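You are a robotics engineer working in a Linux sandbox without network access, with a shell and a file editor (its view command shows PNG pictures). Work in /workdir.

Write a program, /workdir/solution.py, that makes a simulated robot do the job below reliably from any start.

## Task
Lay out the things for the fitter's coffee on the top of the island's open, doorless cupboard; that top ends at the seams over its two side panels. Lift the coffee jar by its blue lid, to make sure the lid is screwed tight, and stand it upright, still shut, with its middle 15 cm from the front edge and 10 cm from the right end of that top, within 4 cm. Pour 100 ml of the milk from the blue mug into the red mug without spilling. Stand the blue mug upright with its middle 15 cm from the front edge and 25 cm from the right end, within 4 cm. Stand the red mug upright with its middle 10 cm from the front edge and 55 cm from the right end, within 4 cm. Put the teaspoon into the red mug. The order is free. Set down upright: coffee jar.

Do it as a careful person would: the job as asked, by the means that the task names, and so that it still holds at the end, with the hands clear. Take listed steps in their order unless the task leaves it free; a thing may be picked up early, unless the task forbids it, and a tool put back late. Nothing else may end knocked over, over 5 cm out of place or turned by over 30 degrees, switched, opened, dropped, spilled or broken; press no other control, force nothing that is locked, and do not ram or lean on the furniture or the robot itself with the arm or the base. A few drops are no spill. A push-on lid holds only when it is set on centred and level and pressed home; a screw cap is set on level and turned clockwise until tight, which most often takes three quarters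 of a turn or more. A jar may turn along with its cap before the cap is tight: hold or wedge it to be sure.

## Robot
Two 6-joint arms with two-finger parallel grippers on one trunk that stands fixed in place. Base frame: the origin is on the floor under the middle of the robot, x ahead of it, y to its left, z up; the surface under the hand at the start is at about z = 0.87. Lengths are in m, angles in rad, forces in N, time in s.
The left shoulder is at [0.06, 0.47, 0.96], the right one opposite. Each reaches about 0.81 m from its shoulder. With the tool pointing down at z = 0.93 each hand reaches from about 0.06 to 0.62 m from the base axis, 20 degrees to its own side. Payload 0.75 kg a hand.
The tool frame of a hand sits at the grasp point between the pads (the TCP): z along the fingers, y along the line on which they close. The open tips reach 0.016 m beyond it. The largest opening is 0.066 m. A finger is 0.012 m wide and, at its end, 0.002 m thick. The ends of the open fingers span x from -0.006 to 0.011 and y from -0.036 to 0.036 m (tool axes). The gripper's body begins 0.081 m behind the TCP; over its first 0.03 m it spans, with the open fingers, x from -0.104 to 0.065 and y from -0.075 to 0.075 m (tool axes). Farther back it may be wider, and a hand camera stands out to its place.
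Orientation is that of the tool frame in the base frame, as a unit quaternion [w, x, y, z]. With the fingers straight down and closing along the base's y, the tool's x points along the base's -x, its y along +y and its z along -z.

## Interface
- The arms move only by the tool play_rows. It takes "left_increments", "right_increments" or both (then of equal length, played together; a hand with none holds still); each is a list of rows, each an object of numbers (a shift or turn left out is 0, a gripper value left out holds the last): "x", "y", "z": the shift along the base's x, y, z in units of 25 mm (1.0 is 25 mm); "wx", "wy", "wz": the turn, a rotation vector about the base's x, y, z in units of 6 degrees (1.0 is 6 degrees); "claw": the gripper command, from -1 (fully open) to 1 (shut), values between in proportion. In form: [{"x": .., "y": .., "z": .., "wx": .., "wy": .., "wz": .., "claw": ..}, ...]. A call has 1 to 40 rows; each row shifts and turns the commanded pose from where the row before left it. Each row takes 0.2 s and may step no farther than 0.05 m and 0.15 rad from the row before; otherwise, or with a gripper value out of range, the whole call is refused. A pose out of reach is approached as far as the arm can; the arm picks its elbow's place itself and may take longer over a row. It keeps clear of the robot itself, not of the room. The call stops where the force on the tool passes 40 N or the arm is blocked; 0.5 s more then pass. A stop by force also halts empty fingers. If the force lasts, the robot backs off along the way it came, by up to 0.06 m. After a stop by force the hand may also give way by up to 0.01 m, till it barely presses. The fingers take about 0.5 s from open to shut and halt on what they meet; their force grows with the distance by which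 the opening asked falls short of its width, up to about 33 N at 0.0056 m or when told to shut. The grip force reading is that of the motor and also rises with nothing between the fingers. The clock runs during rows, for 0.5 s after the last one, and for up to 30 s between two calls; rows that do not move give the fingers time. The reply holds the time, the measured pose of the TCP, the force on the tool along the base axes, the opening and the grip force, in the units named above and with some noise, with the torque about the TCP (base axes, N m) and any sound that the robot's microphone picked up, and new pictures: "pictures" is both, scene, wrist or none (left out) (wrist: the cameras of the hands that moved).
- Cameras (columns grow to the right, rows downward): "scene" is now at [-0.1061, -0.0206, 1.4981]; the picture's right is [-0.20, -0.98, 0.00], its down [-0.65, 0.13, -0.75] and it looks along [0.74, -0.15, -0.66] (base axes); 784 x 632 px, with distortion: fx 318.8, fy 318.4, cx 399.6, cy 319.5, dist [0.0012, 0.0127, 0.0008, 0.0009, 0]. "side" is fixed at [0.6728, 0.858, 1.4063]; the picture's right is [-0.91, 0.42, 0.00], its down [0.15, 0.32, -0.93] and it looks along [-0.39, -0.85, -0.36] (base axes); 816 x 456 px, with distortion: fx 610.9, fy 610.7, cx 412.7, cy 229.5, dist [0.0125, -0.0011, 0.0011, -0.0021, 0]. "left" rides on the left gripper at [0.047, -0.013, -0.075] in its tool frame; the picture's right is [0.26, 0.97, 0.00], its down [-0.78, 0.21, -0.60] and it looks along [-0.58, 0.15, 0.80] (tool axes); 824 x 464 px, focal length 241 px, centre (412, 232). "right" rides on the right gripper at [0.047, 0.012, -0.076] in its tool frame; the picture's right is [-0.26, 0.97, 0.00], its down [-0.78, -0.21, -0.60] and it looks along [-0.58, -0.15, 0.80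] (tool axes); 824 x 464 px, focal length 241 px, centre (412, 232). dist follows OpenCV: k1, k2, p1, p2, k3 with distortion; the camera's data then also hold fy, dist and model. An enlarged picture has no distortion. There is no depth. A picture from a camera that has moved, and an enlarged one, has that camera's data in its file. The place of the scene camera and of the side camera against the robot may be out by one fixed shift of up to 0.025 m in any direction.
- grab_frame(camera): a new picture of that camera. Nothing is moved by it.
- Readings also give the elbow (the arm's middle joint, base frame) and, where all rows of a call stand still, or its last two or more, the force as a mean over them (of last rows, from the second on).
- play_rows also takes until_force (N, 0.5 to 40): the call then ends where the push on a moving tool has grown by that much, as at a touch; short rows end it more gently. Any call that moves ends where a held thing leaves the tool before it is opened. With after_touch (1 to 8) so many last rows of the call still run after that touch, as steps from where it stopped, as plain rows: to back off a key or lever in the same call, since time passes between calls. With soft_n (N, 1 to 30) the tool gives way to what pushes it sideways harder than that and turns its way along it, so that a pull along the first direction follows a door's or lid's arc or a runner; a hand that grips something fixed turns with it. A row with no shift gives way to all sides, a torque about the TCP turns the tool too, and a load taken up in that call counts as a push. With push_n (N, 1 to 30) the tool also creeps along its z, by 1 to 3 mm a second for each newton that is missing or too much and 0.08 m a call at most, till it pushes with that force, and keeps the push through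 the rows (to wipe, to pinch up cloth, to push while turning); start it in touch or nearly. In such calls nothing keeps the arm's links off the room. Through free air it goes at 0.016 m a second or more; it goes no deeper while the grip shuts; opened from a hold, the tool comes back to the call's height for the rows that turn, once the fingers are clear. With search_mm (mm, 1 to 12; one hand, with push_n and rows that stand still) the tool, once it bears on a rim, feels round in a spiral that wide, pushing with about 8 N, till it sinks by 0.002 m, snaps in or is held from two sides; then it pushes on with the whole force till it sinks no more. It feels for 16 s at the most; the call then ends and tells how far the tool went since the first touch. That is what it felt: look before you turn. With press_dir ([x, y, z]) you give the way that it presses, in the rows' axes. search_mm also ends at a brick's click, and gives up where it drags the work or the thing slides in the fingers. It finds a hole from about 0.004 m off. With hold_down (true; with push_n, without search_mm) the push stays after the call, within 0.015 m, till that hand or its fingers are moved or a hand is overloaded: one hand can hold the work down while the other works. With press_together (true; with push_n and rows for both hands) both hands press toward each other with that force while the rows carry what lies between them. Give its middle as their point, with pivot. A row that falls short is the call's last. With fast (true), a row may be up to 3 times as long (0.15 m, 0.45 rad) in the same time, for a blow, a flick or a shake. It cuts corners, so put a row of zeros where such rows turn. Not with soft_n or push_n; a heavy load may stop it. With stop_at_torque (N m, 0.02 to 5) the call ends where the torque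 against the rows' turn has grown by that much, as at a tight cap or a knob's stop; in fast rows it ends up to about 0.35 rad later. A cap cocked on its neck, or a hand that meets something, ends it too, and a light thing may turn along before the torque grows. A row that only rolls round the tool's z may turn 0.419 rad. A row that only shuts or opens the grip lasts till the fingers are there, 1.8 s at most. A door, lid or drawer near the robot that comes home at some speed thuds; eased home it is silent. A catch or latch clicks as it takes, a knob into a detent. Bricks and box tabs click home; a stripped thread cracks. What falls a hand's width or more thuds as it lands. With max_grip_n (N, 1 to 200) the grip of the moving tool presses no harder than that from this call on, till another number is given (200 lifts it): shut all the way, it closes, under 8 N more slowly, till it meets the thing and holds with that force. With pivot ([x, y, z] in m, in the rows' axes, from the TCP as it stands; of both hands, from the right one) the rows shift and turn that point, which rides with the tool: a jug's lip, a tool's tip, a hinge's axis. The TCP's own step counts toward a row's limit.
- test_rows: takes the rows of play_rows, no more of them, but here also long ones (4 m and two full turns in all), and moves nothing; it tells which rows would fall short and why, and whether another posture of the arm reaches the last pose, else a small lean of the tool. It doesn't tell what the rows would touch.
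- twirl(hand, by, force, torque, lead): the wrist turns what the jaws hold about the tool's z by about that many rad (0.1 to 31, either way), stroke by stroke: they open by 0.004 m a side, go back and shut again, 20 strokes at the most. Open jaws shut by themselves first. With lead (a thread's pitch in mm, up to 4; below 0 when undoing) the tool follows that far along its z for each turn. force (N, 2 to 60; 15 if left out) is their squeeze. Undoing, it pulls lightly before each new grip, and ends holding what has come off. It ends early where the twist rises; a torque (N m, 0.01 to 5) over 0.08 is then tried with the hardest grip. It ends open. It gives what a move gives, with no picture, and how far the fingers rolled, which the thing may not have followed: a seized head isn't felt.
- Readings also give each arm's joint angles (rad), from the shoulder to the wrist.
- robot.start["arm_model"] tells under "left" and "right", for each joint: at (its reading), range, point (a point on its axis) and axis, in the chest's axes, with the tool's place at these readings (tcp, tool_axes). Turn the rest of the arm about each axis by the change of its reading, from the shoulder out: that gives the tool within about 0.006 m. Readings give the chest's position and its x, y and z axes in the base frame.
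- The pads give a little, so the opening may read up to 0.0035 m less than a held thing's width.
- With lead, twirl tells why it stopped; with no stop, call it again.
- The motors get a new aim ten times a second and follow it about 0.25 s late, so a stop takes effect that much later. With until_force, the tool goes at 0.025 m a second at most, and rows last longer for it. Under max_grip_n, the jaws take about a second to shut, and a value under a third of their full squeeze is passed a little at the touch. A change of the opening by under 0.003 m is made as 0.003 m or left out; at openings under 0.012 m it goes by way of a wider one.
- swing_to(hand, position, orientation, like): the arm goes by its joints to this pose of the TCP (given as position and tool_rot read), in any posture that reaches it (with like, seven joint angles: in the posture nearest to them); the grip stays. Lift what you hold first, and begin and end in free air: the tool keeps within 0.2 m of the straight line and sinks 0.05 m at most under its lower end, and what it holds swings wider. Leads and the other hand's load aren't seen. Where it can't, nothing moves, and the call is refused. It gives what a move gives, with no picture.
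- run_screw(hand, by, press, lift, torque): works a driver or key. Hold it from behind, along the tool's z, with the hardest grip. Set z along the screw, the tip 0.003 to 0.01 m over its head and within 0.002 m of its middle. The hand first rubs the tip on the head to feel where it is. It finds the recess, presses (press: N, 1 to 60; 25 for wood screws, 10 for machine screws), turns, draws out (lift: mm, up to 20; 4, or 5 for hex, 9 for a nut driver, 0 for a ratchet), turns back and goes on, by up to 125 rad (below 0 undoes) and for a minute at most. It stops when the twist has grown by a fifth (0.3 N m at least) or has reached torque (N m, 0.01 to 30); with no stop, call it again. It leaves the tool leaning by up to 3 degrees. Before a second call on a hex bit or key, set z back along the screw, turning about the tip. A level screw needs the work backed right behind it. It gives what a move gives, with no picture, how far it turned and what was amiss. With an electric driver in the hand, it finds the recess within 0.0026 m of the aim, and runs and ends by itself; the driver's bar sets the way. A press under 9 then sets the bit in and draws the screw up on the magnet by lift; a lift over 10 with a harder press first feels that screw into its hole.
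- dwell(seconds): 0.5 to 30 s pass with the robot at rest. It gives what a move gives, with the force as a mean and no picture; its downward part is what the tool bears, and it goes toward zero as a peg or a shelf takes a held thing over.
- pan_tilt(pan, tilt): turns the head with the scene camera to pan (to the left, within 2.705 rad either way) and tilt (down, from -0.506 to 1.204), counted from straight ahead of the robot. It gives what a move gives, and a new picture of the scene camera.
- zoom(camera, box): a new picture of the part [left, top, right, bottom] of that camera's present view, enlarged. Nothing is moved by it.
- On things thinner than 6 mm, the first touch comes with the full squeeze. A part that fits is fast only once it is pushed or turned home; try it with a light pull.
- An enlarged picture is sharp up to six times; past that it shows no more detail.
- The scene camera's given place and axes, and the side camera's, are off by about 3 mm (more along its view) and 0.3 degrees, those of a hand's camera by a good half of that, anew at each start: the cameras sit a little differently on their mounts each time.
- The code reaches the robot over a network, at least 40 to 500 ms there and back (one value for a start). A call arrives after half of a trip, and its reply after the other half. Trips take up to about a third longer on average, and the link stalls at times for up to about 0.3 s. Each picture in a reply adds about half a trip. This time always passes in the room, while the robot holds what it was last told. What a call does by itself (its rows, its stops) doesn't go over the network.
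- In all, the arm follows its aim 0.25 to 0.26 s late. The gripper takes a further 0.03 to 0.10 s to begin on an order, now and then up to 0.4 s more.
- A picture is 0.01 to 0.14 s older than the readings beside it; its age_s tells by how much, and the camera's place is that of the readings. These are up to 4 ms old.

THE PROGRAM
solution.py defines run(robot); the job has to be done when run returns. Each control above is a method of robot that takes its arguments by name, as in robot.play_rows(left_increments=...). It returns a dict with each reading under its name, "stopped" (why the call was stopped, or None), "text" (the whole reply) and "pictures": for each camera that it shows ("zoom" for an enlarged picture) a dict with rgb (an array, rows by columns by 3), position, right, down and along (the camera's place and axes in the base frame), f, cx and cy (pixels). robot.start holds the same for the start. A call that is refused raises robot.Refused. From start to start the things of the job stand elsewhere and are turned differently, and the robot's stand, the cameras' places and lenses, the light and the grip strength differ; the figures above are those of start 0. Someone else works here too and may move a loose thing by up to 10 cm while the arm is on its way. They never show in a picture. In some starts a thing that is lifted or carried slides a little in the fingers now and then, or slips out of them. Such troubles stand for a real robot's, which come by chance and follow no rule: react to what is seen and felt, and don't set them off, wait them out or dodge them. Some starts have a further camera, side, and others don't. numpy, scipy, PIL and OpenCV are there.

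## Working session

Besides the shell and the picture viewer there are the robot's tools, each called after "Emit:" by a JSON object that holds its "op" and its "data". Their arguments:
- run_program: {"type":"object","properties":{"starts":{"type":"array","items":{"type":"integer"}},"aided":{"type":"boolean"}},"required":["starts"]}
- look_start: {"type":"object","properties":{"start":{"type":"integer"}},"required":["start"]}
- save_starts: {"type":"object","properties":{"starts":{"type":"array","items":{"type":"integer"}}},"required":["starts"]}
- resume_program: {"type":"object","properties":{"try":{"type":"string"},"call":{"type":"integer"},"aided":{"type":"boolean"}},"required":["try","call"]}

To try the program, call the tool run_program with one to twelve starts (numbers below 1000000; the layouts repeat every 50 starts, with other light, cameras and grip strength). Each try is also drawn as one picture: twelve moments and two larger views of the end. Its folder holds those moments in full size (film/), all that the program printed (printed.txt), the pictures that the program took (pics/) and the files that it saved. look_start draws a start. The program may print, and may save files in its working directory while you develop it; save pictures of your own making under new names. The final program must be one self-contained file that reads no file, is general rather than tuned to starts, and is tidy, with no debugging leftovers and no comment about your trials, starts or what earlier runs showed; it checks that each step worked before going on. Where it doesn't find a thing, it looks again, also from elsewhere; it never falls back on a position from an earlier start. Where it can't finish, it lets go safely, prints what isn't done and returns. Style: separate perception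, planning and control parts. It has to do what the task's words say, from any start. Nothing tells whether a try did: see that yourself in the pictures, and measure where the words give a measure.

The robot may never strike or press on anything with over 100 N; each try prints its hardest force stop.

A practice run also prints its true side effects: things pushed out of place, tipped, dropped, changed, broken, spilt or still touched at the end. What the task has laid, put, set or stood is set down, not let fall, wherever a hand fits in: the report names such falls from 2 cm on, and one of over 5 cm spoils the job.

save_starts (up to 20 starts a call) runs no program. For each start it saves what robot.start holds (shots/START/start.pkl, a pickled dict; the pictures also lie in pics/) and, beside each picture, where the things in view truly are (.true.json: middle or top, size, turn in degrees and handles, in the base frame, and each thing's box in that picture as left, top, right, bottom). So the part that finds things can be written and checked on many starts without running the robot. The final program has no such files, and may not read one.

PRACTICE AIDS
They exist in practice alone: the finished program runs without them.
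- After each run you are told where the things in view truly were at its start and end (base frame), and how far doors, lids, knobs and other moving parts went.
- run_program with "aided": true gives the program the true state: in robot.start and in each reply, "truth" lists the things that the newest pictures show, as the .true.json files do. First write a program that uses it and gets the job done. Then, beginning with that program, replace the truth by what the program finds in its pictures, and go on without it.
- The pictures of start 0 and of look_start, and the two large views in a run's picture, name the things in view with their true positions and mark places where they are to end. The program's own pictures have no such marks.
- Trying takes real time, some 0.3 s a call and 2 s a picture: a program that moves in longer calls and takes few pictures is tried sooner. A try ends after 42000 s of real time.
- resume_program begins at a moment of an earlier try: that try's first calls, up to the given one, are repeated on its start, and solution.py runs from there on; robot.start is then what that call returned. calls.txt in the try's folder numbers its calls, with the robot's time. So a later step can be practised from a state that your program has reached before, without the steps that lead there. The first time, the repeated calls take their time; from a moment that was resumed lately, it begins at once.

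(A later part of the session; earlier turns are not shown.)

```bash
cd /workdir && sed -n 330,630p dev/src/c_plan.py
```

```text
class Put:
    """Set the thing down at one of these poses."""
    ends: np.ndarray
    costs: np.ndarray

    def suits(self, limb, world):
        return np.any(limb.distance(place(self.ends)) < 0.70)

    def options(self, hand, start, world, margins):
        near = hand.limb.distance(place(self.ends)) < 0.72
        ends, costs = self.ends[near], self.costs[near]
        costs = costs + hand.limb.strain(backed_off(hand.name, ends @ hand.grip), margins)
        costs += 0.25 * abs(hand.limb.joints(ends @ hand.grip)[:, 5] - hand.limb.joints(start)[5])
        best = np.argsort(costs)[:150]
        best = best[np.isfinite(costs[best])]
        if not len(best):
            return []
        return zip(costs[best] + stop_cost(hand, ends[best] @ hand.grip, world.without(hand.name), margins), ends[best])

    @staticmethod
    def path(hand, start, end, world, margins):
        """Low over the top and round the other things, or down from a height."""
        thing, last = hand.thing_at(start), shifted(end, LIFT * Z)
        if place(thing)[2] > TABLE + 0.05:
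            return plan_travel(hand, start, last @ hand.grip, world, margins)
        change = hand.limb.joints(last @ hand.grip) - hand.limb.joints(start)
        turn = change[0] - change[5] + wrap(heading(end) - heading(thing) - change[0] + change[5])
        lean = Rotation.from_matrix(swing(Z, thing[:3, 2])).as_rotvec()
        vias = carried(world.top, grid(np.arange(0.02, 0.26, 0.045), np.arange(0.05, 0.64, 0.07), LIFT).reshape(-1, 3))
        detours = norm(vias - place(thing)) + norm(vias - place(last))
        routes = [(place(thing) + place(last)) / 2] + list(vias[np.argsort(detours)[:24]])
        for via, raised in itertools.product(routes, (0, 0.016)):
            corners = np.array([place(thing), via * (1, 1, 0) + place(last) * Z, place(last)]) + raised * Z
            reached = np.r_[0, np.cumsum(norm(np.diff(corners, axis=0)) + 1e-6)]
            share = np.linspace(0, 1, int(max(reached[-1] / 0.014, abs(turn) / 0.11)) + 3)
            points = np.transpose([np.interp(share * reached[-1], reached, c) for c in corners.T])
            axes = spin(np.outer(1 - share, lean)) @ about(Z, heading(thing) + share * turn)
            things = np.concatenate([pose(points, axes), last[None]])
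            path = np.concatenate([start[None], things @ hand.grip])
            if hand.can_follow(path, world, margins):
                return path
        return None

    @staticmethod
    def finish(hand, end, world):
        return (end @ hand.grip)[None]


def pour_poses(hand, red, direction, tilts):
    """Tool poses that tip the held mug that way, its lip just past the middle of the red one."""
    inset, toward = 0.046, about(Z, direction) @ X
    across = -unit(hand.grip[:3, 1] * np.sign(hand.grip[:3, 1] @ (place(hand.grip) * (1, 1, 0))) * (1, 1, 0))
    axes = about(np.cross(Z, toward), tilts) @ about(Z, direction - np.arctan2(across[1], across[0]))
    lips = (place(red) + (inset - MUG_RADIUS) * toward
            + np.multiply.outer(MUG_HEIGHT + 0.012 + inset / np.tan(tilts), Z))
    return pose(lips - axes @ (MUG_RADIUS * across + MUG_HEIGHT * Z), axes) @ hand.grip


@dataclass
class Pour:
    """Tip the held mug over the red one; an end is the direction of the tipping."""
    ready_tilt: float

    @staticmethod
    def suits(limb, world):
        return limb.side == "left"

    def options(self, hand, start, world, margins):
        for direction in deg(np.arange(20, 111, 10.0)):
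            tools = self.finish(hand, direction, world)
            if replace(hand, holding=True).can_follow(tools, world.without(RED), margins):
                cost = hand.limb.strain(tools, margins).max() + abs(direction - deg(70)) / deg(25)
                yield cost + 0.25 * abs(hand.limb.joints(tools[0])[5] - hand.limb.joints(start)[5]), direction

    def path(self, hand, start, direction, world, margins):
        waiting = shifted(pour_poses(hand, world.things[RED], direction, self.ready_tilt), 0.015 * Z)
        return plan_travel(hand, start, waiting, world, margins)

    def finish(self, hand, direction, world):
        return pour_poses(hand, world.things[RED], direction, np.linspace(self.ready_tilt, deg(82), 12))


DIP_HEIGHTS = (0.13, 0.004)


def dip_pose(red, azimuth, slope, height):
    """The spoon, bowl down, with its tip that high over the mug's floor and its handle toward that azimuth."""
    axes = about(Z, azimuth + np.pi) @ about(Y, slope)
    aside = min(0.02, 0.05 / np.tan(slope)) * np.interp(height, (0, MUG_HEIGHT), (1, 0.3))
    tip = place(red) + (MUG_FLOOR + height) * Z - aside * about(Z, azimuth) @ X
    return pose(tip - axes @ (0.07, 0, 0.008), axes)


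@dataclass
class Dip:
    """Stand the held spoon in the red mug; an end is an azimuth of its handle and its slope."""

    @staticmethod
    def suits(limb, world):
        return limb.distance(place(world.things[RED])) < 0.78

    def options(self, hand, start, world, margins):
        red = world.things[RED]
        ends = list(itertools.product(deg(np.arange(0, 360, 15.0)), deg([60, 67, 74, 81])))
        tools = np.array([[dip_pose(red, *end, h) @ hand.grip for h in DIP_HEIGHTS] for end in ends])
        costs = hand.limb.strain(tools, margins).max(1) + abs(np.array(ends)[:, 1] - deg(74)) / deg(15)
        costs += 0.25 * abs(hand.limb.joints(tools[:, 0]) - hand.limb.joints(start))[:, 3:].sum(1)
        gaps = replace(hand, holding=False).gap(tools[:, 1], world.without(SPOON))
        return zip(np.where(gaps > margins.gap - 0.004, costs + np.maximum(0.03 - gaps, 0) / 0.02, np.inf), ends)

    @staticmethod
    def looking_pose(hand, end, world):
        """Over the mug and so far aside that the hand's camera sees it between the fingers."""
        aside = 0.03 if hand.limb.side == "right" else -0.03
        return dip_pose(world.things[RED], *end, DIP_HEIGHTS[0]) @ hand.grip @ pose(aside * Y)

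    def path(self, hand, start, end, world, margins):
        return plan_travel(hand, start, self.looking_pose(hand, end, world), world, margins)

    @staticmethod
    def finish(hand, end, world):
        return np.array([dip_pose(world.things[RED], *end, h) for h in np.linspace(*DIP_HEIGHTS, 18)]) @ hand.grip


@dataclass
class Plan:
    hand: Hand
    errand: object
    end: object
    carry: np.ndarray
    approach: np.ndarray = None


def plan_errand(starts, errand, world, margins):
    """The cheapest clear way to do the errand; starts are costs, hands and the tool's poses."""
    options = [(cost + more, hand, start, end) for cost, hand, start in starts
               for more, end in errand.options(hand, start, world, margins) if np.isfinite(more)]
    failures = {}
    for _, hand, start, end in sorted(options, key=lambda option: option[0]):
        if failures.get(id(hand), 0) >= (4 if len(starts) > 1 else 40) or sum(failures.values()) >= 40:
            continue
        path = errand.path(hand, start, end, world, margins)
        if path is not None:
            return Plan(hand, errand, end, path)
        failures[id(hand)] = failures.get(id(hand), 0) + 1
    return None


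def plan_take(limbs, name, errand, world):
    """Take a thing and do the errand with it."""
    starts = [(cost, hand, shifted(world.things[name], LIFT * Z) @ hand.grip)
              for limb in limbs if errand.suits(limb, world)
              for cost, hand in picks(limb, name, world, not isinstance(errand, Put))[:30]]
    for _ in range(4):
        plan = plan_errand(starts, errand, world, ROOMY)
        if plan is None:
            break
        plan.approach = plan_approach(plan.hand, world, ROOMY)
        if plan.approach is not None:
            return plan
        starts = [start for start in starts if start[1] is not plan.hand]
    return None


def room_needed(plan, world):
    """The balls that a plan sweeps."""
    hand = plan.hand
    grasp = world.things[hand.name] @ hand.grip
    carry = plan.carry[:1] if hand.name == SPOON else plan.carry  # the spoon can go over the rest
    swept = np.vstack([replace(hand, holding=False).sweeps(np.array([plan.approach[-1], grasp])),
                       hand.sweeps(carry), hand.sweeps(plan.errand.finish(hand, plan.end, world))])
    return swept[swept[:, 2] - swept[:, 3] < TABLE + LID_TOP]


# ---- Where to put things ---------------------------------------------------------------

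def put_among(name, ends, costs, world, keep_clear=None):
    """A Put with those ends at which the thing stands on the top, clear of the others."""
    spheres = placed_balls(ends, thing_balls(name))
    gap = np.minimum(gap_to_things(spheres, world.without(name).things), gap_to_clutter(spheres, world))
    for x, radius, height in KINDS[name].posts:
        feet = carried(ends, [x * X])[:, 0]
        if keep_clear is not None:
            low = keep_clear[keep_clear[:, 2] - keep_clear[:, 3] < TABLE + height + ROOMY.gap]
            low = np.unique(np.round(low[:, [0, 1, 3]] / 0.005), axis=0) * 0.005
            for size in np.unique(low[:, 2]):
                distance = spatial.cKDTree(low[low[:, 2] == size, :2]).query(feet[:, :2])[0]
                gap = np.minimum(gap, distance - size - radius - 0.006)
        if name == SPOON or x == 0:
            edge = np.minimum(world.on_top(feet), (TOP_DEPTH, TOP_WIDTH, 1) - world.on_top(feet))[:, :2].min(1)
            gap = np.minimum(gap, edge - radius + (-0.012 if name == SPOON else 0.004))
    free = gap > ROOMY.gap + 0.002
    return Put(ends[free], (costs + np.maximum(0.035 - gap, 0) / 0.02)[free])


def put_at_goal(name, world):
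    around = deg(np.arange(0, 360, 45.0))
    offsets = np.vstack([np.zeros(3), circle(0.006, 0, around), circle(0.012, 0, around)])
    yaws = deg(np.arange(0, 360, 15.0))
    ends = pose((world.goal(name) + offsets)[:, None], about(Z, yaws)) @ pose(-middle_of(name))
    costs = norm(offsets)[:, None] / 0.005 + (name in MUGS) * 0.8 * (1 - np.cos(yaws - HANDLES_AWAY.get(name, 0)))
    return put_among(name, ends.reshape(-1, 4, 4), costs.ravel(), world)


def free_spots(world):
    return carried(world.top, grid(np.arange(0.058, 0.23, 0.017), np.arange(0.05, 0.61, 0.02)).reshape(-1, 3))


def put_anywhere(name, world, near, taker, within=np.inf, keep_clear=None):
    """Any free spot: one close by, clear of the goals and in easy reach of the limb that takes it next."""
    spots = free_spots(world)
    spots = spots[taker.distance(spots) < within]
    costs = norm((spots - near)[:, :2]) / 0.15 + np.maximum(taker.distance(spots) - 0.51, 0) / 0.025
    for other in GOALS:
        costs += 1.5 * (other != name) * (norm(spots - world.goal(other)) < 0.10)
    ends = pose(spots[:, None], about(Z, deg(np.arange(0, 360, 20.0))))
    # The spoon is easiest to take and to hang with its bowl away from the shoulder.
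    outward = (ends[..., :2, 0] * unit((spots - taker.shoulder)[:, None, :2])).sum(-1)
    costs = costs[:, None] + (name == SPOON) * 2 * (1 - outward)
    return put_among(name, ends.reshape(-1, 4, 4), costs.ravel(), world, keep_clear)


def dip_costs(limbs, spoons, world):
    """What it would cost to take the spoon from each of these poses and stand it in the mug."""
    costs = np.full(len(spoons), np.inf)
    for limb, (grip, cost) in itertools.product(limbs, zip(*grips_of(SPOON, True))):
        hand = Hand(limb, SPOON, grip, True)
        cost += min(more for more, _ in Dip().options(hand, limb.rest, world, ROOMY))
        if np.isfinite(cost):
            costs = np.minimum(costs, cost + stop_cost(hand, spoons @ grip, world.without(SPOON), ROOMY))
    return np.where(near_edge(spoons, world), np.inf, costs)


def waiting_costs(limbs, spoons, world):
    """What it costs to leave the spoon at each of these poses till the blue mug has gone from hand to hand to its place."""
    later = world.after(BLUE, pose(world.goal(BLUE), about(Z, HANDLES_AWAY[BLUE])))
    spots = free_spots(world)
    reach = sum(np.maximum(limb.distance(spots) - 0.53, 0) for limb in limbs) / 0.025
    reach[gap_to_things(balls(spots, MUG_RADIUS)[:, None], later.without(SPOON).things) < 0.018] = np.inf
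    spheres = placed_balls(spoons, thing_balls(SPOON))
    room = (norm(spheres[:, None, :, :2] - spots[:, None, :2]) - spheres[:, None, :, 3]).min(2) - MUG_RADIUS
    costs = np.where(room > 0.022, reach, np.inf).min(1) + dip_costs(limbs, spoons, later)
    return np.where(gap_to_things(spheres, {BLUE: later.things[BLUE]}) > 0.022, costs, np.inf)


def plan_spoon_ready(limbs, world):
    """A move that lays the spoon ready to go into the mug last; None if it lies well or there is none."""
    spoon = world.things[SPOON]
    put = put_anywhere(SPOON, world, place(spoon), limbs[0])
    costs = waiting_costs(limbs, np.concatenate([spoon[None], put.ends]), world)
    return None if costs[0] < costs.min() + 3 else plan_take(limbs, SPOON, Put(put.ends, costs[1:]), world)


def plan_hand_over(limbs, name, taker, world):
    """Move a thing to where the taker can go on with it."""
    put = put_anywhere(name, world, place(world.things[name]), taker, within=0.62)
    if name == SPOON:
        put.costs += np.minimum(dip_costs([taker], put.ends, world), 15)
    return plan_take(limbs, name, put, world)


def plan_step(limbs, name, errand_in, world, fixed=()):
    """The errand if it can be done now, else the first of a few moves after which it can."""
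    def direct(w):
        return plan_take(limbs, name, errand_in(w), w)

    def helpful_moves(w):
        others = sorted(w.without(name, STANDING, *fixed).things, key=lambda n: n in GOALS and w.miss(n) < 0.03)
        takers = sorted(limbs, key=lambda limb: limb.distance(w.goal(name if name in GOALS and not fixed else RED)))
        moves = [direct] + [functools.partial(plan_hand_over, limbs, name, taker) for taker in takers[:1 + (name == SPOON)]]
        for count in range(len(others) + 1):
            for move, blockers in itertools.product(moves, itertools.combinations(others, count)):
                wanted = (blockers or move is not direct) and move(w.without(*blockers))
                if wanted:
                    yield plan_making_room(limbs, blockers, room_needed(wanted, w), w) if blockers else wanted

    plan, tried, queue = direct(world), 0, [(None, world)]
    while plan is None and queue and tried < 30:
        first, before = queue.pop(0)
        for move in itertools.islice(filter(None, helpful_moves(before)), 3):
            after = before.after(move.hand.name, move.end)
            if direct(after):
                return first or move
            queue.append((first or move, after))
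            tried += 1
    return plan


def plan_making_room(limbs, blockers, room, world):
    for name in blockers:
        if gap_to_things(room, {name: world.things[name]}) < ROOMY.gap + 0.002:
            at = place(world.things[name])
            nearest = min(limbs, key=lambda limb: limb.distance(at))
            plan = plan_take(limbs, name, put_anywhere(name, world, at, nearest, keep_clear=room), world)
            if plan:
                return plan
    return None
```

```bash
cd /workdir && sed -n 1,300p dev/src/e_job.py
```

```text
# ======================================================================================
# The job
# ======================================================================================

HEAD_POSES = [(-0.1, 0.88), (-0.35, 0.8), (0.15, 0.95)]
GOOD_FIT = {JAR: 0.55, BLUE: 0.42, RED: 0.38, SPOON: 0.28}
PLACE_TOLERANCE, MILK_TOLERANCE = 0.019, 8.0
TILT_ALLOWANCE = deg(3.0)  # milk stands a little higher than the lip before it runs


def headed(name, p):
    """A frame in the middle of a thing's upper face that leaves out the turn about its axis."""
    return pose(carried(p, head_of(name)), swing(Z, p[:3, 2]))


def on_table(p):
    return pose(place(p) * (1, 1, 0) + TABLE * Z, about(Z, heading(p)))


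class Job:
    def __init__(self, robot):
        self.head = Head(robot)
        self.arms = {side: Arm(robot, side) for side in ("left", "right")}
        self.limbs = [arm.limb for arm in self.arms.values()]
        self.world, self.handles, self.jar_lifted = None, {}, False
        self.spoon_ready, self.dipped, self.spoon_in_red = False, False, None  # the last in the red mug's frame
        self.all_milk, self.in_blue, self.in_red = None, None, 0.0
        self.pours, self.gauged = 0, False

    def note(self, name, p):
        self.world.things[name] = p
        if name == RED and self.spoon_in_red is not None:
            self.world.things[STANDING] = p @ self.spoon_in_red

    # ---- Looking from the head -------------------------------------------------------

    def overview(self):
        view = self.head.look(carried(self.world.top, np.vstack(
            [grid((-0.05, TOP_DEPTH + 0.02), (-0.04, TOP_WIDTH + 0.04), z).reshape(-1, 3) for z in (0, 0.12)])))
        for arm in self.arms.values():
            arm.hide_in(view)
        return view

    def find_the_top(self):
        """Find the top, and the scene camera's true height from the things that stand on it."""
        feet = grid(np.arange(0.15, 0.68, 0.007), np.arange(-0.55, 0.42, 0.007), TABLE).reshape(-1, 3)
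        for pan, tilt in HEAD_POSES:
            self.head.aim(pan, tilt)
            view = self.head.look(grid((0.17, 0.66), (-0.58, 0.42), TABLE))
            fits = {n: best_fit(view, KINDS[n], search_round(view, KINDS[n], feet), 0.002, 0.03) for n in GOALS}
            errors = [place(p)[2] - TABLE for n, (p, fit) in fits.items() if fit > GOOD_FIT[n]]
            error = np.median(errors) if errors else 0.0
            self.head.too_high += error
            view.camera = shifted(view.camera, -error * Z)
            top = find_top(view)
            if top is not None:
                self.world = World(top)
                return
        raise Trouble("the cupboard's top was not found")

    def spot(self, view, name, exact=True):
        """Where this picture shows the thing standing or lying on the top, or None."""
        world, old = self.world, self.world.things.get(name)
        if name == SPOON:
            p, fit = find_spoon(view, world, old, 0.008) if old is not None else (None, 0)
            if fit < GOOD_FIT[SPOON] + 0.05:
                p, fit = find_spoon(view, world)
                hidden = [view.shows(view.project(carried(q, SPOON_LINES * (1, 0, 1)))).mean() < 0.9
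                          for q in (p, p if old is None else old)]
                fit = 0 if hidden[0] else fit - 0.15 * hidden[1]
        else:
            feet = carried(world.top, grid(np.arange(0, TOP_DEPTH + 0.02, 0.006),
                                           np.arange(-0.05, TOP_WIDTH + 0.06, 0.006)).reshape(-1, 3))
            p, fit = best_fit(view, KINDS[name], search_round(view, KINDS[name], feet),
                              *((0.002, 0.001) if exact else (0.05, 0.02)))
        others = world.without(name, SPOON, STANDING).things.values()
        if fit < GOOD_FIT[name] or any(norm(place(p) - place(other)) < 0.04 for other in others):
            return None
        p = on_table(p)
        if name in MUGS:
            votes = handle_votes(view, name, p)
            if old is not None and norm(place(old) - place(p)) < 0.02:
                votes += 2 * np.cos(deg(np.arange(0, 360, 5.0)) - heading(old))
            self.handles[name], p = votes, with_handle(p, votes)
        return p

    def loose_things(self):
        taken = [arm.hand.name for arm in self.arms.values() if arm.hand.holding]
        taken += [SPOON] * (self.spoon_in_red is not None)
        return [name for name in (JAR, BLUE, RED, SPOON) if name not in taken]

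    def views(self):
        """The usual view; then, for what that doesn't show, with the head turned and from the hands."""
        yield self.overview(), True
        for pan, tilt in HEAD_POSES[1:] + HEAD_POSES[:1]:
            self.head.aim(pan, tilt)
            yield self.overview(), True
        for arm, across in ((self.arms["left"], 0.50), (self.arms["right"], 0.18)):
            middle = carried(self.world.top, (TOP_DEPTH / 2, across, 0))
            self.travel(arm, arm.limb.overlooking(middle, 0, 0.27))
            view = arm.look(middle + grid((-0.15, 0.15), (-0.22, 0.22)))
            self.rest(arm)
            yield view, False

    def survey(self):
        """With the arms at rest, find everything anew."""
        missing = self.loose_things()
        try:
            for view, exact in self.views():
                for name in list(missing):
                    p = self.spot(view, name, exact)
                    if p is not None:
                        self.note(name, p)
                        missing.remove(name)
                if not missing:
                    break
        except Halt as halt:
            print(f"While looking round: {halt}.")
            self.make_safe()
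        self.world = self.world.without(*missing)

    def glance(self):
        """While an arm is at work, note what can be seen, and tell whether anything has been moved."""
        view, moved = self.overview(), False
        for name in self.loose_things():
            p, old = self.spot(view, name), self.world.things.get(name)
            if p is None or old is None or lookalike_at(view, name, p, self.world):
                continue
            if 0.012 < norm(place(p) - place(old)) < 0.13:
                self.note(name, p)
                moved = True
        return moved

    def locate_load(self, arm, view=None):
        """See where the held thing truly is, and so the hand; tell whether it could be seen."""
        name, expected = arm.hand.name, arm.load
        if name == SPOON:
            return False
        view = view or self.head.look(around(name, expected, 0.04))
        seen, fit = fit_round(view, KINDS[name], expected, 0.06, 0.01)
        if fit < GOOD_FIT[name] + 0.05 or norm(place(seen) - place(expected)) > 0.03:
            return False
        arm.correct(expected, seen)
        return True

    # ---- Looking from the hand -------------------------------------------------------

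    def sight(self, arm, name, within):
        """Find a thing with the hand's camera, and learn from it where the hand truly is."""
        known, kind = self.world.things[name], KINDS[name]
        view = arm.look(around(name, known, within + 0.005))
        if name == SPOON:
            seen, fit = find_spoon(view, self.world, known, within)
        else:
            seen, fit = best_fit(view, kind, search_near(view, kind, known, within), 0.03 if arm.hand.holding else 0.06, 0.02)
        # Full fingers leave only a narrow gap to look through.
        if fit < GOOD_FIT[name] * (0.6 if arm.hand.holding else 1) or tilt_of(seen) > deg(12):
            raise Trouble(f"the {name} is not where it was seen")
        shift = carried(seen, head_of(name)) - carried(known, head_of(name))
        if abs(shift[2]) > 0.022 or norm(shift) > 0.02 and arm.limb.sighted and not arm.hand.holding:
            arm.limb.sighted = False
            raise Trouble(f"the {name} may have been moved")
        if name == SPOON:
            self.note(name, pose(place(known), axes_of(seen)))
            if seen[:3, 0] @ known[:3, 0] < 0:
                raise Trouble("the spoon lies the other way round")
        elif name in MUGS and not arm.hand.holding:
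            self.note(name, with_handle(known, self.handles[name] + handle_votes(view, name, seen)))
        arm.correct(headed(name, seen), headed(name, known))
        if not arm.hand.holding:
            arm.limb.sighted, arm.limb.usual_error = True, (arm.limb.offset, arm.limb.slant)
            for limb in self.limbs:
                if not limb.sighted:
                    limb.offset, limb.usual_error = arm.limb.offset, (arm.limb.offset, limb.slant)
        return view, seen

    def check_hold(self, arm):
        """Make sure that the thing is still in the fingers, and see how it sits there now."""
        name = arm.hand.name
        if not arm.grips():
            raise Slip(f"the {name} is not in the fingers")
        if name != SPOON:
            seen, fit = fit_held(arm.look(around(name, arm.load, 0.02)), KINDS[name], arm.load)
            if fit < 0.8 * GOOD_FIT[name]:
                raise Slip(f"the {name} doesn't sit in the fingers as it should")
            arm.hand = replace(arm.hand, grip=np.linalg.inv(seen) @ arm.tool)

    def look_into(self, name):
        """Close views into a standing mug, from the head and from the nearer hand, each with the mug's pose."""
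        known = self.world.things[name]
        view = self.head.look(around(name, known, 0.02))
        from_head = view, fit_round(view, KINDS[name], known, 0.003, 0.003)[0]
        arm = min(self.arms.values(), key=lambda a: a.limb.distance(place(known)))
        self.travel(arm, arm.limb.overlooking(place(known), 0.07, 0.21))
        from_hand = self.sight(arm, name, 0.035)
        self.rest(arm)
        return from_head, from_hand

    # ---- Handling --------------------------------------------------------------------

    def travel(self, arm, target, opening=None):
        path = self.world and plan_travel(arm.hand, arm.tool, target, self.world, TIGHT)
        if path is None:
            path = travel_path(arm.limb, arm.tool, target, 0.1 * (place(arm.tool)[2] < TABLE + 0.22), 0)
        arm.follow(path[1:], opening)

    def rest(self, arm):
        arm.hand = Hand(arm.limb)
        if norm(place(arm.read) - place(arm.limb.rest)) > 0.02:
            self.travel(arm, arm.limb.as_true(arm.limb.rest), 0.066)
        arm.limb.offset, arm.limb.slant = arm.limb.usual_error

    def reach_for(self, arm, plan):
        """Hover over the thing and make sure that the plan still holds."""
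        name = plan.hand.name
        arm.follow(plan.approach[1:])
        if self.glance():
            raise Trouble("something was moved")
        self.sight(arm, name, 0.035)
        tool = self.world.things[name] @ plan.hand.grip
        if not np.isfinite(stop_cost(plan.hand, tool[None], self.world, TIGHT)[0]):
            raise Trouble(f"the {name} has to be taken in another way")

    def straddle_lid(self, arm, tool):
        """The lid is nearly as wide as the jaws open: they go down beside it and advance by sight."""
        back = unit(tool[:3, 0] * (1, 1, 0))
        arm.move(shifted(backed_off(JAR, tool), 0.024 * back), within=0.002)
        self.sight(arm, JAR, 0.012)
        for short in (0.024, 0.015, 0.008, 0):
            arm.move(shifted(tool, short * back), 0.005, within=(0.003, 0.0008, 0.004))
            self.sight(arm, JAR, 0.012)
        if norm(place(arm.tool) - place(tool)) > 0.008:
            raise Trouble("the lid is not between the fingers")

    def lower_fingers(self, arm, name, grip):
        """Bring the fingers down over a mug's wall, or to the top on both sides of the spoon."""
        arm.move(backed_off(name, self.world.things[name] @ grip), within=0.002, opening=OPENING[name])
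        self.sight(arm, name, 0.012)
        tool = self.world.things[name] @ grip
        if name == SPOON:
            arm.move(shifted(tool, 0.024 * Z), 0.006, within=0.002)
            arm.move(shifted(tool, 0.012 * Z), 0.004)
            arm.touch_down(carried(arm.tool, FINGERTIP)[2] - TABLE - 0.001)
            clearance = carried(grip, FINGERTIP)[2]
            if clearance > 0.002:
                arm.move(shifted(arm.tool, clearance * Z), within=0.0013)
        else:
            arm.move(tool, 0.007, within=0.002)

    def grasp(self, arm, hand):
        name = hand.name
        arm.hand = replace(hand, holding=False)
        if name == JAR:
            self.straddle_lid(arm, self.world.things[name] @ hand.grip)
        else:
            self.lower_fingers(arm, name, hand.grip)
        arm.set_fingers(0)
        if not arm.grips() or name == SPOON and arm.width < 0.0045:
            raise Trouble(f"the fingers missed the {name} or have it askew")
        arm.hand, self.world = hand, self.world.without(name)
        arm.move(shifted(arm.tool, LIFT * Z), 0.005)
        self.check_hold(arm)

    def carry(self, arm, errand_in):
        """Take the held thing to where the errand is done, and give the plan that was followed."""
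        for _ in range(4):
            plan = plan_errand([(0, arm.hand, arm.tool)], errand_in(self.world), self.world, TIGHT)
            if plan is None:
                break
            try:
                arm.follow(plan.carry[1:])
            except Halt as halt:  # a stretched arm's friction can read as a push
                print(f"While carrying the {arm.hand.name}: {halt}.")
                arm.move(shifted(arm.tool, max(TABLE + LIFT - place(arm.load)[2], 0) * Z), 0.005)
                plan = None
            self.check_hold(arm)
            if not self.glance() and plan:
                return plan
        raise Trouble(f"there is no clear way for the {arm.hand.name}")

    def set_down(self, arm, end, hold_known=True):
        """Lower the held thing; the last of the way is felt out, and all of it if the hold is in doubt."""
        self.locate_load(arm)
        end = pose(place(end), about(Z, heading(arm.load)))
        try:
            arm.move(shifted(end, (0.009 if hold_known else LIFT) * Z) @ arm.hand.grip, 0.006)
            arm.touch_down((place(arm.load)[2] - TABLE) * hold_known)
        except Halt as halt:
            print(f"While setting down the {arm.hand.name}: {halt}.")
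            arm.touch_down(0)
        self.note(arm.hand.name, end)
        self.let_go(arm)

    def let_go(self, arm):
        name = arm.hand.name
        arm.hand = replace(arm.hand, holding=False)
        arm.relax()
        arm.set_fingers(OPENING[name])
        arm.move(backed_off(name, arm.tool, 0.008), 0.007)
        self.rest(arm)
```

```bash
cd /workdir && sed -n 300,550p dev/src/e_job.py; cat dev/src/z_debug.py
```

```text
        self.rest(arm)

    def lift_jar(self, arm):
        """Raise the jar well clear of the top, hanging by its lid."""
        low = arm.tool
        arm.move(shifted(low, 0.05 * Z))
        self.check_hold(arm)
        self.jar_lifted = True
        arm.move(low)

    # ---- Milk and spoon --------------------------------------------------------------

    def milk_in(self, name):
        """The milk in a standing mug, or None where its line isn't plain."""
        from_head, from_hand = self.look_into(name)
        found = (milk_level_from_afar(*from_head), milk_level_from_above(*from_hand))
        levels = [level for level, plainness in found if plainness > 0.35]
        if not levels:
            return None
        return mug_holds(np.mean(levels) if np.ptp(levels) < 0.003 else levels[-1])

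    def gauge(self):
        """Measure the milk. What was poured shows in the tilt reached and in the levels of both mugs."""
        blue = self.milk_in(BLUE)
        if not self.pours:
            self.all_milk, self.in_blue = blue, blue or 1.7 * MILK
        else:
            gone = self.all_milk and blue and self.all_milk - blue
            estimates = [amount for amount in (self.milk_in(RED), gone) if amount is not None]
            self.in_red = np.median(estimates + [self.in_red] * bool(self.all_milk or not estimates))
            self.all_milk = self.all_milk or self.in_blue + self.in_red
            self.in_blue = self.all_milk - self.in_red
        self.gauged = True

    def line_up(self, arm, errand, direction):
        """Bring the blue mug's lip over the red one, with both in one picture."""
        for _ in range(4):
            known = self.world.things[RED]
            view = self.head.look(np.vstack([around(RED, known, 0.03), around(BLUE, arm.load, 0.03)]))
            if not self.locate_load(arm, view):
                raise Trouble("the blue mug can't be seen over the red one")
            view.hide(carried(arm.load, skin(KINDS[BLUE])))
            red, fit = fit_round(view, KINDS[RED], known, 0.003, 0.002)
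            if fit < 0.7 * GOOD_FIT[RED] or norm(place(red) - place(known)) > 0.012:
                raise Trouble("the red mug is not where it was seen")
            self.note(RED, pose(place(red), axes_of(known)))
            target = pour_poses(arm.hand, self.world.things[RED], direction, errand.ready_tilt)
            if norm(place(target) - place(arm.tool)) < 0.004 and norm(turn_between(arm.tool, target)) < deg(2):
                return
            arm.move(target, 0.006, within=0.002)
        raise Trouble("the blue mug didn't come to rest over the red one")

    def pour(self, arm, errand, direction):
        """Tip the mug till it can hold only what is to stay in it."""
        self.line_up(arm, errand, direction)
        amount = min(MILK - self.in_red, self.in_blue - 3)
        last = min(brim_tilt(self.in_blue - amount) + TILT_ALLOWANCE + deg(self.pours), deg(90))
        count = int((last - errand.ready_tilt) / deg(2)) + 1
        down = np.r_[np.linspace(errand.ready_tilt, last, count + 1)[1:], [last] * 8]
        up = np.r_[np.arange(last - deg(5), deg(35), -deg(5)), [deg(35)] * 4]
        self.in_blue, self.in_red = self.in_blue - amount, self.in_red + amount
        self.pours, self.gauged = self.pours + 1, False
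        try:
            arm.follow(pour_poses(arm.hand, self.world.things[RED], direction, down))
        finally:
            arm.follow(pour_poses(arm.hand, self.world.things[RED], direction, up[up < tilt_of(arm.load)]))

    def after_pouring(self, world):
        """The blue mug goes where the right arm can take it."""
        return put_anywhere(BLUE, world, place(world.things[RED]), self.arms["right"].limb)

    def check_spoon(self, arm, target):
        """Move to the target, and see from the pictures before and after how the spoon hangs in the fingers."""
        def look():
            return arm.look(carried(swung_spoons(arm.load), grid((0.02, 0.08), (-0.02, 0.02), 0.008).reshape(-1, 3)))

        before = look()
        arm.move(target, within=0.002)
        seen, fit = find_held_spoon(before, look(), swung_spoons(arm.load))
        if fit < 0.2:
            raise Trouble("the spoon's bowl can't be seen under the fingers")
        swung = norm(turn_between(arm.load, seen))
        arm.hand = replace(arm.hand, grip=np.linalg.inv(seen) @ arm.tool)
        if swung > deg(12):
            raise Slip("the spoon has swung in the fingers and has to be taken anew")

    def dip(self, arm, end):
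        self.dipped = True
        self.sight(arm, RED, 0.035)
        arm.move(Dip.looking_pose(arm.hand, end, self.world), within=0.002)
        self.sight(arm, RED, 0.012)
        self.check_spoon(arm, Dip.finish(arm.hand, end, self.world)[0])
        path = Dip.finish(arm.hand, (end[0], tilt_of(arm.load)), self.world)
        arm.move(path[0], within=0.002)
        arm.follow(path[1:])
        self.check_hold(arm)
        self.let_go(arm)
        if not self.sees_spoon_in_red():
            raise Trouble("the spoon can't be seen in the red mug")

    def sees_spoon_in_red(self):
        votes = np.max([standing_spoon_votes(*look) for look in self.look_into(RED)], 0)
        if votes.max() > 0.6:
            red = self.world.things[RED]
            self.spoon_in_red = np.linalg.inv(red) @ with_handle(red, votes)
            self.world = self.world.without(SPOON)
            self.note(RED, red)
        return self.spoon_in_red is not None

    # ---- The order of work -----------------------------------------------------------

    def attempt(self, name, errand_in, fixed=()):
        """Do an errand with a thing, or a move that clears the way for it."""
        if any(needed not in self.world.things for needed in (name, *fixed)):
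            raise Trouble("a thing can't be found")
        plan = plan_step(self.limbs, name, errand_in, self.world, fixed)
        if plan is None:
            raise Trouble(f"no way was found to handle the {name}")
        self.try_out(plan)

    def try_out(self, plan):
        """Carry out a plan; a grip that gives trouble is less favoured from then on."""
        try:
            self.carry_out(plan)
        except Trouble as trouble:
            if not isinstance(trouble, Slip):
                plan.hand.limb.failures.append((plan.hand.name, plan.hand.grip))
            raise

    def carry_out(self, plan):
        arm, name, errand = self.arms[plan.hand.limb.side], plan.hand.name, plan.errand

        def require_firm_hold(slide):
            if place(arm.hand.grip)[2] > place(plan.hand.grip)[2] + slide:
                raise Slip(f"the {name} has slid in the fingers and has to be taken anew")

        self.reach_for(arm, plan)
        self.grasp(arm, plan.hand)
        if isinstance(errand, Pour):
            require_firm_hold(0.008)
            direction = self.carry(arm, lambda world: errand).end
            require_firm_hold(0.020)
            self.pour(arm, errand, direction)
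            self.set_down(arm, self.carry(arm, self.after_pouring).end)
        elif isinstance(errand, Dip):
            self.dip(arm, self.carry(arm, lambda world: errand).end)
        else:
            end = self.carry(arm, lambda world: errand).end
            if name == JAR and not self.jar_lifted and norm(place(end) - self.world.goal(JAR)) < PLACE_TOLERANCE:
                require_firm_hold(0.007)
                self.lift_jar(arm)
            self.set_down(arm, end)

    def recover(self, arm):
        """After trouble: set down what is still held, and bring the arm to rest."""
        name = arm.hand.name
        if arm.hand.holding and arm.grips():
            self.glance()
            here = put_among(name, on_table(arm.load)[None], np.zeros(1), self.world)
            plan = None
            for errand in (here, put_anywhere(name, self.world, place(arm.load), arm.limb)):
                plan = plan or plan_errand([(0, arm.hand, arm.tool)], errand, self.world, TIGHT)
            if plan:
                arm.follow(plan.carry[1:])
            self.set_down(arm, plan.end if plan else on_table(arm.load), hold_known=False)
        elif name:
            self.let_go(arm)
        else:
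            self.rest(arm)

    def make_safe(self):
        """Free both arms, and tell whether that worked."""
        for arm in self.arms.values():
            for _ in range(3):
                try:
                    self.recover(arm)
                    break
                except Trouble as trouble:
                    print(f"While freeing the {arm.side} arm: {trouble}.")
        return not any(arm.hand.name for arm in self.arms.values())

    def stands(self, name):
        return name in self.world.things and self.world.miss(name) < PLACE_TOLERANCE

    def stand(self, name):
        self.attempt(name, functools.partial(put_at_goal, name))

    def lay_spoon_ready(self):
        plan = len(self.world.things) == len(self.loose_things()) == 4 and plan_spoon_ready(self.limbs, self.world)
        if plan:
            self.try_out(plan)
        self.spoon_ready = True

    def pour_milk(self):
        if any(name not in self.world.things for name in MUGS) or self.spoon_in_red is not None:
            raise Trouble("the mugs are not ready")
        if not self.gauged:
            self.gauge()
            return
        try:
            self.attempt(BLUE, lambda world: Pour(max(brim_tilt(self.in_blue) - deg(14), deg(30))), (RED,))
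        except Slip:
            self.gauged = False
            raise

    def put_spoon_in(self):
        may_be_in = RED in self.world.things and (self.dipped or SPOON not in self.world.things)
        if not (may_be_in and self.sees_spoon_in_red()):
            self.attempt(SPOON, lambda world: Dip(), (RED,))

    def steps(self):
        """Each step's words, whether it is done, and how to work on it."""
        return [("lifting the jar and standing it in its place",
                 lambda: self.jar_lifted and self.stands(JAR), lambda: self.stand(JAR)),
                ("standing the red mug in its place", lambda: self.stands(RED), lambda: self.stand(RED)),
                ("laying the spoon ready", lambda: self.spoon_ready or self.pours, self.lay_spoon_ready),
                ("pouring the milk", lambda: self.gauged and self.in_red > MILK - MILK_TOLERANCE, self.pour_milk),
                ("standing the blue mug in its place", lambda: self.stands(BLUE), lambda: self.stand(BLUE)),
                ("putting the spoon into the red mug", lambda: self.spoon_in_red is not None, self.put_spoon_in)]

    def work(self):
        self.make_safe()
        self.find_the_top()
        self.survey()
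        for patience, (words, done, work_on) in itertools.product((5, 3, 2), self.steps()):
            troubles = 0
            for _ in range(20):
                if done() or troubles >= patience:
                    break
                try:
                    work_on()
                except Trouble as trouble:
                    print(f"While {words}: {trouble}.")
                    troubles += 0.5 if isinstance(trouble, Slip) else 1
                    if not self.make_safe():
                        raise Trouble("an arm can't be freed") from trouble
                self.survey()


def run(robot):
    job = Job(robot)
    try:
        job.work()
    except Trouble as trouble:
        print(f"Giving up: {trouble}.")
        job.make_safe()
    undone = [words for words, done, _ in job.steps() if job.world is None or not done()]
    print("Not done: " + "; ".join(undone) + "." if undone else "The coffee things are laid out.")


# ================= DEBUG (dev builds only) =================
import time as _time, pickle as _pickle, os as _os
np.set_printoptions(precision=1, suppress=True, linewidth=200)
_LOG = open('log.txt', 'w'); _S = dict(truth={}, clock=0, n=0, pic=0, rec=[], looks=[]); _CFG = dict(replay=None, record=False)
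def log(*a):
    print(f"[{_S['n']} t{_S['clock']:.0f}]", *a, file=_LOG, flush=True)
def _truth(name):
    return _S['truth'].get(name)
class _Proxy:
    def __init__(s, r):
        s._r = r; s.start = r.start; s.Refused = r.Refused; s._old = []
        if _CFG['replay']:
            path, n = _CFG['replay']; old = _pickle.load(open(path + '/replies.pkl', 'rb')); s.start = old[0]; s._old = old[1:n + 1]
        s._see(s.start)
    def _see(s, rep):
        _S['rec'].append(rep); _S['clock'] = rep.get('clock', _S['clock']); _S['last_reply'] = rep
        if rep.get('stopped'): log('STOPPED', str(rep['stopped'])[:80], [np.round(rep[k + '_position'], 3).tolist() for k in ('left', 'right')])
        for k in ('left', 'right'):
            if k + '_force' in rep and norm(np.array(rep[k + '_force'])) > 34 and _S.get('F' + k) != round(rep[k + '_position'][2], 3): _S['F' + k] = round(rep[k + '_position'][2], 3); log('   force', k, np.round(rep[k + '_force']), 'elbow', rep[k + '_joint angles'][3])
        t = rep.get('text', ''); W = ('thud', 'heard', 'sound', 'click', 'crack', 'short')
        if any(w in t for w in W): log('SOUND', [l[:200] for l in t.split('\n') if any(w in l for w in W)])
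        if rep.get('truth'):
            T = rep['truth'] if isinstance(rep['truth'], list) else rep['truth']['things']; _S['mugs'] = [t for t in T if t['name'] == 'mug']
            for t in T: _S['truth'][t['name']] = t
    def __getattr__(s, k):
        f = getattr(s._r, k)
        def call(**kw):
            rep = s._old.pop(0) if s._old else f(**kw); _S['n'] += 1; s._see(rep); return rep
        return call
def _wrap(cls, name, after=None, before=None):
    f = getattr(cls, name)
    def g(self, *a, **k):
        b = before(self, *a, **k) if before else None
        r = f(self, *a, **k)
        if after: after(self, r, b, *a, **k)
        return r
    setattr(cls, name, g)
def _keep(tag, view, **more):
    if len(_S['looks']) < 30 and not (tag == 'level' and len(_S['looks']) > 14): _S['looks'].append(dict(tag=tag, n=_S['n'], rgb=view.rgb.astype(np.uint8), camera=view.camera, focal=view.focal, centre=view.centre, hidden=np.packbits(view.hidden > 0), **more))
def _mm(v): return np.round(np.asarray(v) * 1e3, 1)
def _w(job): return ' '.join(f"{n.split()[0]}{np.round(job.world.on_top(place(p))[:2]*1e3).astype(int)}{np.degrees(heading(p)):.0f}" for n, p in job.world.things.items())
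def _tr(name):
    if name in MUGS: return [(t['centre'], t['yaw'], t['tilt']) for t in _S.get('mugs', [])]
    t = _truth(name); return t and (t['centre'], t['yaw'], t['tilt'])
_fit0 = fit_round; _fs0 = find_spoon; _bf0 = best_fit; _sv0 = standing_spoon_votes
def fit_round(view, kind, *a, **k):
    r = _fit0(view, kind, *a, **k); _S['fit'] = r[1]; _S['last'] = (view, kind, r[0]); return r
def best_fit(view, *a, **k):
    r = _bf0(view, *a, **k); _S['fit'] = r[1]; _S['last'] = (view, None, r[0]); return r
def find_spoon(view, *a, **k):
    r = _fs0(view, *a, **k); _S['fit'] = r[1]; _S['last'] = (view, None, r[0]); return r
def _lv(f):
    def g(view, p):
        r = f(view, p); log(f' level {r[0]*1e3:.1f} plain {r[1]:.2f} ml {mug_holds(r[0]):.0f}'); _keep('level', view, p=p); return r
    return g
milk_level_from_afar = _lv(milk_level_from_afar); milk_level_from_above = _lv(milk_level_from_above)
def standing_spoon_votes(view, p):
    r = _sv0(view, p); log(f' standing {5*np.argmax(r)} {r.max():.2f}'); _keep('standing', view, p=p, truth=_truth(SPOON)); return r
_fh0 = find_held_spoon; _fheld0 = fit_held
def fit_held(view, *a):
    r = _fheld0(view, *a); _S['fit'] = r[1]; _S['last'] = (view, None, r[0]); return r
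def find_held_spoon(before, view, poses):
    r = _fh0(before, view, poses); e = poses[11 * 6 + 2]; t = _truth(SPOON)
    log(f' HELD fit {r[1]:.2f} swing', np.degrees(turn_between(e, r[0])) @ axes_of(e), f'tilt {np.degrees(tilt_of(r[0])):.0f} true', t and t['tilt']); _keep('held0', before); _keep('held', view, p=r[0], e=e); return r
def _slant(arm): return np.degrees(Rotation.from_matrix(arm.limb.slant).as_rotvec())
_wrap(Job, 'survey', lambda j, r, b: log('survey', _w(j)))
_wrap(Job, 'gauge', lambda j, r, b: log('GAUGE all', j.all_milk, 'blue', j.in_blue, 'red', j.in_red))
_wrap(Job, 'glance', lambda j, r, b: r and log('MOVED', _w(j)))
_wrap(Job, 'find_the_top', lambda j, r, b: log('top', _mm(place(j.world.top)), np.degrees(heading(j.world.top)), 'dz', _mm(j.head.too_high)))
_wrap(Job, 'carry_out', before=lambda j, p: log('PLAN', p.hand.limb.side, p.hand.name, type(p.errand).__name__, 'lean', round(np.degrees(np.arccos(-p.hand.grip[2, 2]))), 'az', round(np.degrees(np.arctan2(p.hand.grip[1, 3], p.hand.grip[0, 3]))), 'end', _mm(j.world.on_top(place(p.end))[:2]) if isinstance(p.errand, Put) else np.degrees(p.end)))
def _sight(j, r, b, arm, n, w):
    log(f" sight {n.split()[0]} {_S['fit']:.2f} off", _mm(arm.limb.offset), 'slant', _slant(arm), f"head {np.degrees(heading(j.world.things[n])):.0f}")
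    if n == JAR: log('   lid in tool', _mm(carried(np.linalg.inv(r[0].camera @ np.linalg.inv(arm.mount)) @ r[1], 0.153 * Z)))
_wrap(Job, 'sight', _sight)
def _hold(j, r, b, arm):
    a, c = np.linalg.inv(b), np.linalg.inv(arm.hand.grip); h = head_of(arm.hand.name)
    log(f" hold {_S['fit']:.2f} w {arm.width*1e3:.1f} moved", _mm(carried(c, h) - carried(a, h)), np.degrees(turn_between(a, c)))
_wrap(Job, 'check_hold', _hold, lambda j, arm: arm.hand.grip)
_wrap(Job, 'locate_load', lambda j, r, b, arm, *a: log(f" locate {r} {_S['fit']:.2f} off", _mm(arm.limb.offset), 'slant', _slant(arm), f'tilt {np.degrees(tilt_of(arm.load)):.1f}'))
_wrap(Arm, 'touch_down', lambda a, r, b, e: log(f" touch exp {e*1e3:.1f} went {(b[0]-place(a.read)[2])*1e3:.1f} calls {_S['n']-b[1]}"), lambda a, e: (place(a.read)[2], _S['n']))
_wrap(Arm, 'follow', before=lambda arm, path, *a: arm.hand.holding and len(path) > 6 and place(arm.hand.thing_at(path))[:, 2].max() > TABLE + 0.05 and log('  path z', (place(arm.hand.thing_at(path))[::3, 2] * 1e3 - 870).astype(int), 'tilt', np.degrees(tilt_of(arm.hand.thing_at(path)))[::3].astype(int)))
def _pour_before(j, arm, *a): _S['pouring'] = j
def _follow(arm, r, b, path, *a):
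    j = _S.get('pouring')
    if j and arm.hand.holding and len(path) > 7 and np.allclose(path[-1], path[-5]) and tilt_of(arm.load) > deg(50):
        e = arm.load; v = j.head.look(np.vstack([around(BLUE, e, 0.02), around(RED, j.world.things[RED], 0.02)])); p, q = _fit0(v, KINDS[BLUE], e, 0.06, 0.01)
        log(f" FULL want {np.degrees(tilt_of(arm.hand.thing_at(path[-1]))):.1f} read {np.degrees(tilt_of(e)):.1f} seen {np.degrees(tilt_of(p)):.1f} q {q:.2f} d", _mm(place(p) - place(e)), [t[2] for t in _tr(BLUE)]); _S['pouring'] = None
_wrap(Job, 'pour', before=_pour_before); _wrap(Arm, 'follow', _follow)
_wrap(Arm, 'set_fingers', lambda a, r, b, o: o == 0 and log(f" shut w {a.width*1e3:.1f} shift", _mm(place(a.read) - b)), lambda a, o: place(a.read).copy())
def _rec(j):
    if j.world and 'last' in _S: _keep('trouble', _S['last'][0], p=_S['last'][2]); log('RECOVER', [(a.hand.name, a.hand.holding, a.width) for a in j.arms.values()], f"fit {_S.get('fit',0):.2f}")
_wrap(Job, 'make_safe', before=_rec)
_move0 = Arm.move
def _move(arm, target, *a, **k):
    _S['misses'] = []; _S['target'] = target
    try: _move0(arm, target, *a, **k)
    finally:
        m = _S.pop('misses')
        if max([norm(v) for v in m] + [0]) > 6 or len(m) > 3: log('  move', arm.side, *m)
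Arm.move = _move
_wrap(Arm, 'follow', lambda arm, r, b, *a: 'misses' in _S and _S['misses'].append(_mm(place(arm.tool) - place(_S['target']))))
_ov0 = Job.overview
def _ov(j):
    v = _ov0(j); _S['overview'] = v; return v
Job.overview = _ov
_wrap(Job, 'glance', lambda j, r, b: r and _keep('glance', _S['overview'], things=dict(j.world.things), top=j.world.top))
_print0 = print
def print(*a, **k):
    _print0(*a, **k)
    if 'file' not in k: log('PRINT', *a)
_run0 = run
def run(robot):
    try: _run0(_Proxy(robot))
    finally:
        _pickle.dump(_S['looks'], open('looks.pkl', 'wb'))
        if _CFG['record']: _pickle.dump(_S['rec'], open('replies.pkl', 'wb'))
```

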